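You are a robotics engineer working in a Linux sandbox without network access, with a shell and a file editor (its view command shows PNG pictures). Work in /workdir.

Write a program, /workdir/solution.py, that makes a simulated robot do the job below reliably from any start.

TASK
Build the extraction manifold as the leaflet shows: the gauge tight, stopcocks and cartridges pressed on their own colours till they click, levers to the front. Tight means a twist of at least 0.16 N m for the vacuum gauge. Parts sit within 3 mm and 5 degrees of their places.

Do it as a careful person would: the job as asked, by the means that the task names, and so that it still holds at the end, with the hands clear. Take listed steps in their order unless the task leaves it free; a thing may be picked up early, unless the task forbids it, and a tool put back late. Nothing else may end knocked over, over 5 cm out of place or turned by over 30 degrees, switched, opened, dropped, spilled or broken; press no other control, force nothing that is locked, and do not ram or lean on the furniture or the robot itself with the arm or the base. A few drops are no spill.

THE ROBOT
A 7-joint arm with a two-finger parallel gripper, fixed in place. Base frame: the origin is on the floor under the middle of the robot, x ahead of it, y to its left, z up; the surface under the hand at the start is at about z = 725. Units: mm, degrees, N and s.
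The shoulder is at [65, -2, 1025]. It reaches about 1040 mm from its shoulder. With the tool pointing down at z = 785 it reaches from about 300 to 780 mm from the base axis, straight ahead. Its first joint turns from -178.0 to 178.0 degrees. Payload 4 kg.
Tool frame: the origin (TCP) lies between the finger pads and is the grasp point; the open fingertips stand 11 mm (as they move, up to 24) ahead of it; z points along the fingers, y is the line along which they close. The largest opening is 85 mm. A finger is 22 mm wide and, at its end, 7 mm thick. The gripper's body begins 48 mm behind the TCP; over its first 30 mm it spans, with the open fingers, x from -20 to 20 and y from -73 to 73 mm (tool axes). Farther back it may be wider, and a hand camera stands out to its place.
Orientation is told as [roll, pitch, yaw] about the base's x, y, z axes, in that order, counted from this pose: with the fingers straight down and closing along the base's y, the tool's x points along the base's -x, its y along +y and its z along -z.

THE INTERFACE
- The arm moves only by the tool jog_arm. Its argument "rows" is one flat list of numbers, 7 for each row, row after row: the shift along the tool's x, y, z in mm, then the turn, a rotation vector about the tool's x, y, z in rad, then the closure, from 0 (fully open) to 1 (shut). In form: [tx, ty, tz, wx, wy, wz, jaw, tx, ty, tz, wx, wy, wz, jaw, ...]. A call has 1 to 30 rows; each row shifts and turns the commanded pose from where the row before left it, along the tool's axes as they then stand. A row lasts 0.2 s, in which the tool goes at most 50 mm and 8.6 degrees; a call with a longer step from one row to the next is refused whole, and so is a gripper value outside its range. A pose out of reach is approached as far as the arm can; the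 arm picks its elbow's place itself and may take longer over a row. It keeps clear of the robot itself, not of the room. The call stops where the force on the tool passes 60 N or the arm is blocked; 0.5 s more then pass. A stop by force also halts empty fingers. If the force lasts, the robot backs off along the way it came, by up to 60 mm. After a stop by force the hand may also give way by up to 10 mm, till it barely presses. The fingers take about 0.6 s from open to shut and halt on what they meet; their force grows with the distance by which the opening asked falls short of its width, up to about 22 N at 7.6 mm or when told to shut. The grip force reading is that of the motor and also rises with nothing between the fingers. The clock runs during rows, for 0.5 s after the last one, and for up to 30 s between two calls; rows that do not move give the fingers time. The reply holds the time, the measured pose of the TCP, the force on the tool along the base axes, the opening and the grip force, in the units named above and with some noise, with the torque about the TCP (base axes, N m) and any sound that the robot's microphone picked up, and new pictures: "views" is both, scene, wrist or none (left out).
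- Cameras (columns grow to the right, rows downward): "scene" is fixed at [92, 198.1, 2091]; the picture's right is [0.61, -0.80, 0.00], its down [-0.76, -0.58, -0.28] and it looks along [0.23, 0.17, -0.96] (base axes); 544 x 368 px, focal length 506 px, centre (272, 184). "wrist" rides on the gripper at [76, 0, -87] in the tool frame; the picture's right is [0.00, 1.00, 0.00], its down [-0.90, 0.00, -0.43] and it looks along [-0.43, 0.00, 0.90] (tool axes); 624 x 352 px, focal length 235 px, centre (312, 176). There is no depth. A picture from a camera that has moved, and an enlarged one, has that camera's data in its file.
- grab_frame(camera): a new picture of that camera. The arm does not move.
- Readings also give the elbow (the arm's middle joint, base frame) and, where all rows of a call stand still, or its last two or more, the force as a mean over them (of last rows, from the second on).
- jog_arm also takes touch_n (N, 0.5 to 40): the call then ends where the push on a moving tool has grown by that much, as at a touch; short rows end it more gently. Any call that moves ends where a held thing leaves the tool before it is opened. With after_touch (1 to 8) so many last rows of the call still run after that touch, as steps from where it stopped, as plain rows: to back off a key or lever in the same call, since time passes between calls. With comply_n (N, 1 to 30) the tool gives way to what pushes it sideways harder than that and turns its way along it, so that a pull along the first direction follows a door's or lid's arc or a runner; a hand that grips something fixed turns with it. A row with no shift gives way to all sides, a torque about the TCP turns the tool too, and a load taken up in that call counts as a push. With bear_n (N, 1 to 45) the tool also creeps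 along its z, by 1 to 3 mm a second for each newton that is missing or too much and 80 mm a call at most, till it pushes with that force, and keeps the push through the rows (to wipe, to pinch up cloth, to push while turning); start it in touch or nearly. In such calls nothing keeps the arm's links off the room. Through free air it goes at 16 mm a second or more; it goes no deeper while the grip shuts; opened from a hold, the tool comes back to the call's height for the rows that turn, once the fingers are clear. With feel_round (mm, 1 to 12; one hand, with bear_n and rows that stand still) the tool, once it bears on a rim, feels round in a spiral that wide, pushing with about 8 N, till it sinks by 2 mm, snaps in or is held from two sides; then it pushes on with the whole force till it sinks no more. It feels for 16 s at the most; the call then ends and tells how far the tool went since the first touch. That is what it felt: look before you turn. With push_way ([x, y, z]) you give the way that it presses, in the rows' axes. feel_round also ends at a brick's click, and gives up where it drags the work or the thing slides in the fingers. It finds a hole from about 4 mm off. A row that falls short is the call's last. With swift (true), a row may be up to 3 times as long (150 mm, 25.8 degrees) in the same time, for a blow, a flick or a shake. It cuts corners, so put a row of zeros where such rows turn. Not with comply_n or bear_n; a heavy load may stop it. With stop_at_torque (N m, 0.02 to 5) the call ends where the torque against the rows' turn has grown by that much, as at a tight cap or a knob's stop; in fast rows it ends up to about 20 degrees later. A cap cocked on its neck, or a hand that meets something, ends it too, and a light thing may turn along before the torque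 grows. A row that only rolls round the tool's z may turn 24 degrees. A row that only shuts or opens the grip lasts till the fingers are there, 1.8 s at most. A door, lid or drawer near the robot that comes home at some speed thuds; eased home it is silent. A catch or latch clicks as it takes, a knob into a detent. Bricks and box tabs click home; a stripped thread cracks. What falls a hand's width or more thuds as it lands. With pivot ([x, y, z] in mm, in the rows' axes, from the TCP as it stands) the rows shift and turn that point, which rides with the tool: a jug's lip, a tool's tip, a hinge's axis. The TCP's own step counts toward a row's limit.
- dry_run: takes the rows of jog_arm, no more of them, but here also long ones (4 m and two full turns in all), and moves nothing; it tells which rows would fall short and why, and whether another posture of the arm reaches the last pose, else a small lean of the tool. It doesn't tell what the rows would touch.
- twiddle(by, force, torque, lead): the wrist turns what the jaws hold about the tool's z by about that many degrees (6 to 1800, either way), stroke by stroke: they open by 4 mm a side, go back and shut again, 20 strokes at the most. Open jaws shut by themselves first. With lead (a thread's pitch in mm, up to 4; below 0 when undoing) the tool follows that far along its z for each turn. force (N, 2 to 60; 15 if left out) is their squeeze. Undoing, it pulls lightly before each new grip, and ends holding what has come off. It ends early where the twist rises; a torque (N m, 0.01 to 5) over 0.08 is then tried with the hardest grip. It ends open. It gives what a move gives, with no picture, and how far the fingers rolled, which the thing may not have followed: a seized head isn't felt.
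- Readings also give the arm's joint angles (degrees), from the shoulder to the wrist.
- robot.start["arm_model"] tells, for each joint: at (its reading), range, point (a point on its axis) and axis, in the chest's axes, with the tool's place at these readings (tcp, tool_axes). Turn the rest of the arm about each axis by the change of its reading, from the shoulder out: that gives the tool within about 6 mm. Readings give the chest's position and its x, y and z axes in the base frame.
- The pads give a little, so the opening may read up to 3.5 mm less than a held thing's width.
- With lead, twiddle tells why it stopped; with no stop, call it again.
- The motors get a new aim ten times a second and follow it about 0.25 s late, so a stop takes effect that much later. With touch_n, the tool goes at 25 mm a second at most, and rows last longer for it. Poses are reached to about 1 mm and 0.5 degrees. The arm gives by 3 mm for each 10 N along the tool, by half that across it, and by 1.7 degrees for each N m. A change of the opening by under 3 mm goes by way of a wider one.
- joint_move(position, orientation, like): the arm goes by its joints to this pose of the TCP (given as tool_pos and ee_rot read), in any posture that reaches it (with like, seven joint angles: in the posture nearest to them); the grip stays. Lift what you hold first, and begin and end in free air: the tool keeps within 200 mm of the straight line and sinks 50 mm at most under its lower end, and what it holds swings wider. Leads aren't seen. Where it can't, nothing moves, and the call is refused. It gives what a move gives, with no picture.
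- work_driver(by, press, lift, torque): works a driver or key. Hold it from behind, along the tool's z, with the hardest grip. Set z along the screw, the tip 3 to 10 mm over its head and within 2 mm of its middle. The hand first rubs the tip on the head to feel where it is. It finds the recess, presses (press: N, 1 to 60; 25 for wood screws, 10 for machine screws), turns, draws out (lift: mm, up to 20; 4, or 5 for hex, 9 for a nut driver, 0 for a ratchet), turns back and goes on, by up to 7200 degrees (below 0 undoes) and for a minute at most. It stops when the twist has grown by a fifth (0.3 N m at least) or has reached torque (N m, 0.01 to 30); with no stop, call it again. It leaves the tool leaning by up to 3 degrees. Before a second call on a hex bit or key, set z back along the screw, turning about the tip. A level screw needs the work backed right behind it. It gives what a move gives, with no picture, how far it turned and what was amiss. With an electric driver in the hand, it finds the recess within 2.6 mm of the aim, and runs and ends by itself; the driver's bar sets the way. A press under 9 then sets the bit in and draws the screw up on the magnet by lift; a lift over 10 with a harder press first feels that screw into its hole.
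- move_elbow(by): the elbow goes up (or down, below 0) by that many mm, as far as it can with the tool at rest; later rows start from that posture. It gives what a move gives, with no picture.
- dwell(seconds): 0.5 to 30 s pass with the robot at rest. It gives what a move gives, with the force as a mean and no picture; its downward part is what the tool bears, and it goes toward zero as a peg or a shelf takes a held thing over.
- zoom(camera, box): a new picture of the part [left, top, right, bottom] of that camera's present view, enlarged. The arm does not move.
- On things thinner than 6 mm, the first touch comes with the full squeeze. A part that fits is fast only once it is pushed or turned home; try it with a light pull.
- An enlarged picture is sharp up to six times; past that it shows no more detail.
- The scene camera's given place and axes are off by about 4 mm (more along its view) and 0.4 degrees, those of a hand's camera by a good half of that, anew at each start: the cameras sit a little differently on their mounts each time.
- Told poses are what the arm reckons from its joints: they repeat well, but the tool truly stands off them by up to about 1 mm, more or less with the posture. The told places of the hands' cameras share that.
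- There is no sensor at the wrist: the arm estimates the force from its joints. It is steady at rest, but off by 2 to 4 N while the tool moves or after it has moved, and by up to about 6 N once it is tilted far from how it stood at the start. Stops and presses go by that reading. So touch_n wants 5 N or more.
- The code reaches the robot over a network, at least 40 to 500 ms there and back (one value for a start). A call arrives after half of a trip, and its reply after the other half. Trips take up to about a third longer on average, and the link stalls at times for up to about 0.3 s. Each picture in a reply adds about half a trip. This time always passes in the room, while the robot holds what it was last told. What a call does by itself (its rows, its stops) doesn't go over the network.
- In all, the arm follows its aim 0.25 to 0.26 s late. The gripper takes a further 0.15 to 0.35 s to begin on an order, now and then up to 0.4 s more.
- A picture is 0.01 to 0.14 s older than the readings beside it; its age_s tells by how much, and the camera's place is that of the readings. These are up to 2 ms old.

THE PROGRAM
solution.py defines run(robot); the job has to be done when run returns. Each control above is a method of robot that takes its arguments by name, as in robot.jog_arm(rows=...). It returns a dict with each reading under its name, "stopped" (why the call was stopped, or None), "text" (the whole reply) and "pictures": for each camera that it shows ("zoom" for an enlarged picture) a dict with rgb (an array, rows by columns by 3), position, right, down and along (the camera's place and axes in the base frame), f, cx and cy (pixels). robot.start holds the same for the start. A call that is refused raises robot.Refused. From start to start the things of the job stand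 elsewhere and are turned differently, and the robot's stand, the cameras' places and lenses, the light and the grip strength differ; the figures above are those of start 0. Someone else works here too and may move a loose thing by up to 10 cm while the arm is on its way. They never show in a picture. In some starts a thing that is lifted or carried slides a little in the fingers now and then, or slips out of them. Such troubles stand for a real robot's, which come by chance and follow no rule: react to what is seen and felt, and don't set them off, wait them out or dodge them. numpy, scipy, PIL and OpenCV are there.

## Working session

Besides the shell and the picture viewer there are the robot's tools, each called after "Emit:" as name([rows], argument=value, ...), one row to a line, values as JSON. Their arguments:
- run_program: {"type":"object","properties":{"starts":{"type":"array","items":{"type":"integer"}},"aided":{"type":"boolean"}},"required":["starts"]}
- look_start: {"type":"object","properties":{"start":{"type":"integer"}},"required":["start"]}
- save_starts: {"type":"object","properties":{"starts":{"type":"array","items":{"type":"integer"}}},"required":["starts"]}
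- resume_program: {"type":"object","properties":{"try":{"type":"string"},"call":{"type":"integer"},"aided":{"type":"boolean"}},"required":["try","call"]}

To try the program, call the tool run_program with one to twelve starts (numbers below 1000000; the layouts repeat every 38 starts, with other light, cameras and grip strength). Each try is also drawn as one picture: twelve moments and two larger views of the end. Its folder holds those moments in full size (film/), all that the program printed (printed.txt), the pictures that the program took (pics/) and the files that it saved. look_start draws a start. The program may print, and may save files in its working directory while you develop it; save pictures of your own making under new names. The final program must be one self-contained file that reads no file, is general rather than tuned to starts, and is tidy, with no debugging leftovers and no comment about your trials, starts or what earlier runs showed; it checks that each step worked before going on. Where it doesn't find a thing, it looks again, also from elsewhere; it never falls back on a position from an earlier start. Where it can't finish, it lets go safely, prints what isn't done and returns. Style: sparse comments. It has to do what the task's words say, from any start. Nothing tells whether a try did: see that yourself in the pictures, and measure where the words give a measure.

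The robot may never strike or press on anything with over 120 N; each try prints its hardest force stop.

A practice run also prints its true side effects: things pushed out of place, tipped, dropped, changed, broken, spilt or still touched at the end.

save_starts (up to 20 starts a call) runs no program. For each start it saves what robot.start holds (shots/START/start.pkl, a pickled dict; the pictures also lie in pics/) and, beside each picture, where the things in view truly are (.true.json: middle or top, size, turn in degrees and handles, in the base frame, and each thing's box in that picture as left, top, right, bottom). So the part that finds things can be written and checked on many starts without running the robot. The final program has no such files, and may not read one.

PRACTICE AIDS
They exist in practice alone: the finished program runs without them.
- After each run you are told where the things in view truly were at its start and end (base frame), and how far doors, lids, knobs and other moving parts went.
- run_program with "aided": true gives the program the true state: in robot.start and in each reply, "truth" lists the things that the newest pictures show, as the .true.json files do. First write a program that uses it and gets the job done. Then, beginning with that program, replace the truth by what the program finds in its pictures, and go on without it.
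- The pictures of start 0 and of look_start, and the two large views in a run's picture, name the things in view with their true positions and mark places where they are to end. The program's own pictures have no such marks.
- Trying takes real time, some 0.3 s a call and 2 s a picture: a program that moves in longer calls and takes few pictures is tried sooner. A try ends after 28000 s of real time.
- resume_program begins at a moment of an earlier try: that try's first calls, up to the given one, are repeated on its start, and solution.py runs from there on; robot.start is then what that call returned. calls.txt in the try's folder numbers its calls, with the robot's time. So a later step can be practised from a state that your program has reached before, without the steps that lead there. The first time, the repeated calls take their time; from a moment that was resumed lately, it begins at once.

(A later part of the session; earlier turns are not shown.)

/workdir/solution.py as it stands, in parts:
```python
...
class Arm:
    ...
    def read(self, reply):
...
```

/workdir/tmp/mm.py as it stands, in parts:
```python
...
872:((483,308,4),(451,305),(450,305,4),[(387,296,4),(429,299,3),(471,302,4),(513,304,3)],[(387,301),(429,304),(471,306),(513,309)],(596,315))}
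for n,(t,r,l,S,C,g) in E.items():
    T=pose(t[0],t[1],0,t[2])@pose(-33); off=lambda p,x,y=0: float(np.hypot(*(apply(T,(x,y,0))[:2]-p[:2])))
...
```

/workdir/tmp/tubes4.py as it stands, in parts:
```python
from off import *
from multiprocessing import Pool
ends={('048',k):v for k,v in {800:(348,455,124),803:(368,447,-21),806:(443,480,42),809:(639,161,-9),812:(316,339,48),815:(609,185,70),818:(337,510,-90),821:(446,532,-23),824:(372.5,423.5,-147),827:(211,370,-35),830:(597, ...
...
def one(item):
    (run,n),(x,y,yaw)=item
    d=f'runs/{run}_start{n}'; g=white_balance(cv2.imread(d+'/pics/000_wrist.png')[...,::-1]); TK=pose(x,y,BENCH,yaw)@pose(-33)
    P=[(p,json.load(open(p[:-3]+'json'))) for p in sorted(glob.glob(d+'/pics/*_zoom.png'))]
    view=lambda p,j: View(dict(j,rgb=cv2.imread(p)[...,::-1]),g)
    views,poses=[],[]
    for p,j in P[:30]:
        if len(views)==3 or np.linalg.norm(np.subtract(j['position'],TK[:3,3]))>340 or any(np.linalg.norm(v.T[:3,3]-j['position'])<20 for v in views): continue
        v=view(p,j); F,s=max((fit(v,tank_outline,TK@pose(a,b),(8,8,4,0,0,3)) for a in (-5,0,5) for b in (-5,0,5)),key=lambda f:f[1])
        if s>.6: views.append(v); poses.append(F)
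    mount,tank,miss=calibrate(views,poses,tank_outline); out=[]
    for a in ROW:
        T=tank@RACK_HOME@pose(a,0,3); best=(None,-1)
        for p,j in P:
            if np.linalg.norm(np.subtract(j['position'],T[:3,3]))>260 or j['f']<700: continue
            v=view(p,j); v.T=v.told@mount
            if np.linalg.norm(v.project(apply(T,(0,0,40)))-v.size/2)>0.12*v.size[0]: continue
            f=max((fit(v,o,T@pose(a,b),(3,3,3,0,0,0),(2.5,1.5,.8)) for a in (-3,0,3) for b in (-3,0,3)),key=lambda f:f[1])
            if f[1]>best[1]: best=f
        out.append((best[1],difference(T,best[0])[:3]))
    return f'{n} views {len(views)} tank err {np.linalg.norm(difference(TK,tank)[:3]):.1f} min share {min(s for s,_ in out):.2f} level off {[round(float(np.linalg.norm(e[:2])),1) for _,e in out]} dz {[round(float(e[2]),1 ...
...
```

Emit:
run_program(starts=[908,911])

```text
start 908: the program ran to its end; ended at 956 s after 468 calls; force stops 0; side effects: none; picture: runs/051_start908/film.png
truly, at the start (base frame, mm): vacuum tank middle [437.0, 292.0, 771.0], turned 35.0 degrees; grey tube rack middle [396.0, 508.0, 760.0], turned -34.0 degrees; collection tube middle [116.0, 411.0, 763.0], turned -11.0 degrees; collection tube middle [158.0, 403.0, 763.0], turned -11.0 degrees; collection tube middle [199.0, 395.0, 763.0], turned -11.0 degrees; collection tube middle [240.0, 388.0, 763.0], turned -11.0 degrees; manifold lid middle [302.0, 694.0, 739.0], turned -129.0 degrees; red stopcock middle [530.0, 34.0, 762.0], turned -52.0 degrees; red cartridge middle [562.0, 94.0, 763.0], turned -67.0 degrees; yellow stopcock middle [497.0, 114.0, 762.0], turned -87.0 degrees; yellow cartridge middle [594.0, 17.0, 763.0], turned -67.0 degrees; green stopcock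 middle [547.0, -6.0, 762.0], turned -37.0 degrees; green cartridge middle [546.0, 133.0, 763.0], turned -67.0 degrees; blue stopcock middle [513.0, 75.0, 762.0], turned -77.0 degrees; blue cartridge middle [578.0, 55.0, 763.0], turned -67.0 degrees; vacuum gauge middle [620.0, 96.0, 760.0], turned -67.0 degrees
truly, at the end (base frame, mm): vacuum tank middle [438.0, 292.0, 771.0], turned 35.0 degrees; manifold lid middle [411.0, 272.0, 826.0], turned 35.0 degrees; red stopcock middle [362.0, 233.0, 849.0], turned 34.0 degrees; red cartridge middle [359.0, 237.0, 893.0], turned -32.0 degrees; yellow stopcock middle [396.0, 257.0, 849.0], turned 34.0 degrees; yellow cartridge middle [394.0, 261.0, 893.0], turned -31.0 degrees; green stopcock middle [431.0, 281.0, 849.0], turned 34.0 degrees; green cartridge middle [428.0, 284.0, 893.0], turned -55.0 degrees; blue stopcock middle [465.0, 304.0, 849.0], turned 35.0 degrees; blue cartridge middle [463.0, 308.0, 893.0], turned -34.0 degrees; vacuum gauge middle [531.0, 356.0, 774.0], turned -123.0 degrees; white fittings stand middle [574.0, 76.0, 739.0], turned -67.0 degrees; leaflet middle [698.0, 519.0, 858.0], turned -47.0 degrees; white tube stand middle [178.0, 399.0, 738.0], turned -11.0 degrees
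The manifold is built.

start 911: the program ran to its end; ended at 671 s after 416 calls; force stops 0; side effects: none; picture: runs/051_start911/film.png
truly, at the start (base frame, mm): vacuum tank middle [434.0, 457.0, 771.0], turned 33.0 degrees; grey tube rack middle [170.0, 495.0, 760.0], turned 126.0 degrees; collection tube middle [169.0, 640.0, 763.0], turned -42.0 degrees; collection tube middle [201.0, 612.0, 763.0], turned -42.0 degrees; collection tube middle [232.0, 584.0, 763.0], turned -42.0 degrees; collection tube middle [263.0, 557.0, 763.0], turned -42.0 degrees; manifold lid middle [307.0, 760.0, 739.0], turned -98.0 degrees; red stopcock middle [568.0, 148.0, 762.0], turned -20.0 degrees; red cartridge middle [563.0, 216.0, 763.0], turned -35.0 degrees; yellow stopcock middle [497.0, 198.0, 762.0], turned -55.0 degrees; yellow cartridge middle [632.0, 168.0, 763.0], turned -35.0 degrees; green stopcock middle [604.0, 124.0, 762.0], turned -5.0 degrees; green cartridge middle [528.0, 240.0, 763.0], turned -35.0 degrees; blue stopcock middle [532.0, 173.0, 762.0], turned -45.0 degrees; blue cartridge middle [597.0, 192.0, 763.0], turned -35.0 degrees; vacuum gauge middle [611.0, 249.0, 760.0], turned -35.0 degrees
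truly, at the end (base frame, mm): vacuum tank middle [435.0, 457.0, 771.0], turned 33.0 degrees; manifold lid middle [406.0, 439.0, 826.0], turned 32.0 degrees; red stopcock middle [355.0, 402.0, 849.0], turned 33.0 degrees; red cartridge middle [353.0, 406.0, 893.0], turned 8.0 degrees; yellow stopcock middle [391.0, 424.0, 849.0], turned 33.0 degrees; yellow cartridge middle [388.0, 428.0, 893.0], turned 9.0 degrees; green stopcock middle [426.0, 447.0, 849.0], turned 33.0 degrees; green cartridge middle [424.0, 451.0, 893.0], turned 8.0 degrees; blue stopcock middle [462.0, 469.0, 849.0], turned 32.0 degrees; blue cartridge middle [459.0, 473.0, 893.0], turned 8.0 degrees; vacuum gauge middle [530.0, 518.0, 774.0], turned 68.0 degrees; leaflet middle [655.0, 630.0, 858.0], turned -50.0 degrees; white tube stand middle [216.0, 598.0, 738.0], turned -42.0 degrees; white fittings stand middle [582.0, 207.0, 739.0], turned -35.0 degrees
The manifold is built.
```

```bash
cd /workdir && cat > tmp/e50.py <<'E'
E={874:((474,373,52),(455,347),(454,346,52),[(419,294,52),(445,327,51),(471,360,52),(497,393,53)],[(416,297),(441,330),(467,363),(493,396)],(543,462)),
875:((318,547,134),(340,523),(341,524,134),[(388,481,133),(359,512,134),(330,542,134),(301,572,134)],[(384,478),(355,508),(326,539),(297,569)],(240,628)),
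878:((362,492,-170),(396,498),(395,498,-170),[(456,514,-170),(415,507,-169),(374,499,-170),(332,492,-170)],[(457,510),(416,502),(375,495),(333,487)],(251,471)),
881:((414,436,-82),(410,470),(409,470,-82),[(396,531,-82),(401,490,-82),(407,448,-82),(413,407,-82)],[(400,532),(406,490),(412,449),(418,407)],(429,324)),
884:((340,320,96),(344,287),(343,287,96),[(355,225,96),(350,266,96),(346,308,96),(341,350,97)],[(350,224),(346,266),(341,308),(336,350)],(328,433)),
887:((230,436,-172),(263,440),(263,440,-172),[(324,454,-171),(283,448,-171),(241,442,-172),(200,436,-172)],[(325,449),(283,443),(242,437),(200,431)],(119,420)),
890:((309,424,-121),(325,452),(327,452,-121),[(356,509,-121),(334,473,-121),(312,437,-122),(290,401,-122)],[(360,506),(338,470),(316,434),(294,399)],(251,327)),
893:((349,537,175),(380,535),(381,533,175),[(444,533,175),(402,536,175),(360,540,174),(318,544,175)],[(444,528),(402,532),(360,535),(318,539)],(236,546)),
896:((344,348,-117),(359,377),(359,377,-117),[(384,435,-117),(365,398,-117),(345,361,-118),(326,323,-118)],[(388,433),(369,396),(350,359),(330,322)],(292,248)),
899:((336,402,120),None,(353,374,120),[(388,322,120),(367,358,120),(346,394,119),(325,431,120)],[(384,319),(363,356),(342,392),(322,429)],(279,500)),
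902:((393,384,-133),(416,409),(415,408,-133),[(455,457,-133),(426,426,-133),(398,395,-132),(369,365,-133)],[(458,454),(430,423),(401,392),(373,361)],(317,301)),
905:((384,350,-146),None,(411,368,-146),[(461,407,-146),(426,384,-147),(391,360,-146),(357,337,-146)],[(464,403),(429,380),(394,356),(359,333)],(291,287)),
908:((438,292,35),None,(411,272,35),[(362,233,34),(396,257,34),(431,281,34),(465,304,35)],[(359,237),(394,261),(428,284),(463,308)],(531,356)),
911:((435,457,33),None,(406,439,32),[(355,402,33),(391,424,33),(426,447,33),(462,469,32)],[(353,406),(388,428),(424,451),(459,473)],(530,518))}
E
python3 - <<'E'
import re
e=open('tmp/e50.py').read()
s=open('tmp/mm.py').read(); open('tmp/mm2.py','w').write('from off import *\n'+e+s[s.index('for n,(t,r'):])
s=open('tmp/tubes4.py').read(); s=s[:s.index('ends=')]+e+"ends={('050' if n<908 else '051',n):v[0] for n,v in E.items()}\n"+s[s.index('o=above'):]
open('tmp/tubes5.py','w').write(s)
E
./py tmp/mm2.py; ./py tmp/tubes5.py; cmp solution.py runs/051_start911/solution.py && echo "solution.py is the tested file"; cp solution.py tmp/final_051.py
```

```text
874 rack 1.3 lid 1.0 cocks 1.1 deg 1 carts 1.2 gauge 0.6
875 rack 1.0 lid 0.7 cocks 0.6 deg 1 carts 0.7 gauge 0.6
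878 rack 1.5 lid 0.6 cocks 1.2 deg 1 carts 1.5 gauge 1.4
881 rack 1.4 lid 1.4 cocks 1.5 deg 0 carts 1.2 gauge 0.7
884 rack 0.6 lid 0.5 cocks 0.8 deg 1 carts 0.9 gauge 0.6
887 rack 0.7 lid 0.7 cocks 0.6 deg 1 carts 0.9 gauge 0.9
890 rack 1.0 lid 1.0 cocks 1.6 deg 1 carts 1.6 gauge 0.2
893 rack 2.1 lid 1.4 cocks 1.6 deg 1 carts 1.3 gauge 1.0
896 rack 0.4 lid 0.4 cocks 0.9 deg 1 carts 0.8 gauge 1.0
899 rack None lid 0.8 cocks 0.8 deg 1 carts 1.4 gauge 0.5
902 rack 1.0 lid 0.5 cocks 1.0 deg 1 carts 1.2 gauge 1.1
905 rack None lid 0.6 cocks 0.7 deg 1 carts 0.8 gauge 0.7
908 rack None lid 1.1 cocks 1.4 deg 1 carts 1.3 gauge 0.9
911 rack None lid 1.3 cocks 2.4 deg 1 carts 2.0 gauge 0.6
solution.py is the tested file
numpy/_core/fromnumeric.py:3860: RuntimeWarning: Mean of empty slice.
  return _methods._mean(a, axis=axis, dtype=dtype,
numpy/_core/_methods.py:144: RuntimeWarning: invalid value encountered in scalar divide
  ret = ret.dtype.type(ret / rcount)
multiprocessing.pool.RemoteTraceback: 
"""
Traceback (most recent call last):
  File "/workdir/tmp/tubes5.py", line 29, in one
    mount,tank,miss=calibrate(views,poses,tank_outline); out=[]
                    ~~~~~~~~~^^^^^^^^^^^^^^^^^^^^^^^^^^
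  File "<string>", line 564, in calibrate
IndexError: invalid index to scalar variable.
"""

The above exception was the direct cause of the following exception:

Traceback (most recent call last):
  File "/workdir/tmp/tubes5.py", line 40, in <module>
    with Pool(4) as p: print('\n'.join(p.map(one,ends.items())))
                                       ~~~~~^^^^^^^^^^^^^^^^^^
IndexError: invalid index to scalar variable.
```

```bash
cd /workdir && sed -i -e 's/P\[:30\]/P[:90]/' -e 's/if s>.6:/if s>.5:/' tmp/tubes5.py && ./py tmp/tubes5.py 2>&1 | tail -16
```

```text
874 views 3 tank err 0.9 min share 0.76 level off [2.5, 1.8, 0.9, 2.1] dz [1.6, 1.5, 1.8, 1.5]
875 views 3 tank err 1.2 min share 0.72 level off [1.9, 2.3, 1.4, 1.9] dz [1.6, 2.0, 1.8, 1.5]
878 views 3 tank err 1.4 min share 0.81 level off [1.9, 1.7, 1.6, 1.6] dz [1.4, 1.6, 1.7, 1.7]
881 views 3 tank err 1.3 min share 0.80 level off [2.3, 1.3, 0.7, 0.6] dz [1.8, 1.8, 1.8, 1.8]
884 views 3 tank err 0.9 min share 0.74 level off [1.3, 1.5, 1.7, 1.0] dz [1.8, 1.7, 1.7, 1.7]
887 views 3 tank err 1.5 min share 0.77 level off [0.2, 0.8, 0.6, 1.2] dz [1.7, 2.2, 1.8, 2.0]
890 views 3 tank err 1.1 min share 0.75 level off [1.2, 0.6, 1.6, 1.1] dz [1.7, 1.8, 2.0, 2.1]
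893 views 3 tank err 0.7 min share 0.79 level off [1.6, 1.9, 1.8, 1.5] dz [1.7, 1.5, 2.0, 1.4]
896 views 3 tank err 0.4 min share 0.84 level off [0.7, 1.0, 0.3, 0.4] dz [1.3, 1.5, 1.5, 1.3]
899 views 3 tank err 0.7 min share 0.64 level off [1.3, 1.5, 1.0, 0.9] dz [1.7, 1.7, 1.8, 1.8]
902 views 3 tank err 2.0 min share 0.81 level off [1.3, 1.9, 0.7, 0.9] dz [1.4, 1.7, 1.4, 1.6]
905 views 3 tank err 1.4 min share 0.80 level off [1.0, 1.2, 1.5, 1.3] dz [1.8, 1.7, 1.6, 1.5]
908 views 3 tank err 1.1 min share 0.79 level off [0.6, 1.1, 1.1, 2.0] dz [1.5, 1.7, 1.9, 1.8]
911 views 3 tank err 0.4 min share 0.77 level off [1.2, 1.4, 1.8, 1.6] dz [1.5, 1.9, 1.9, 1.6]
```

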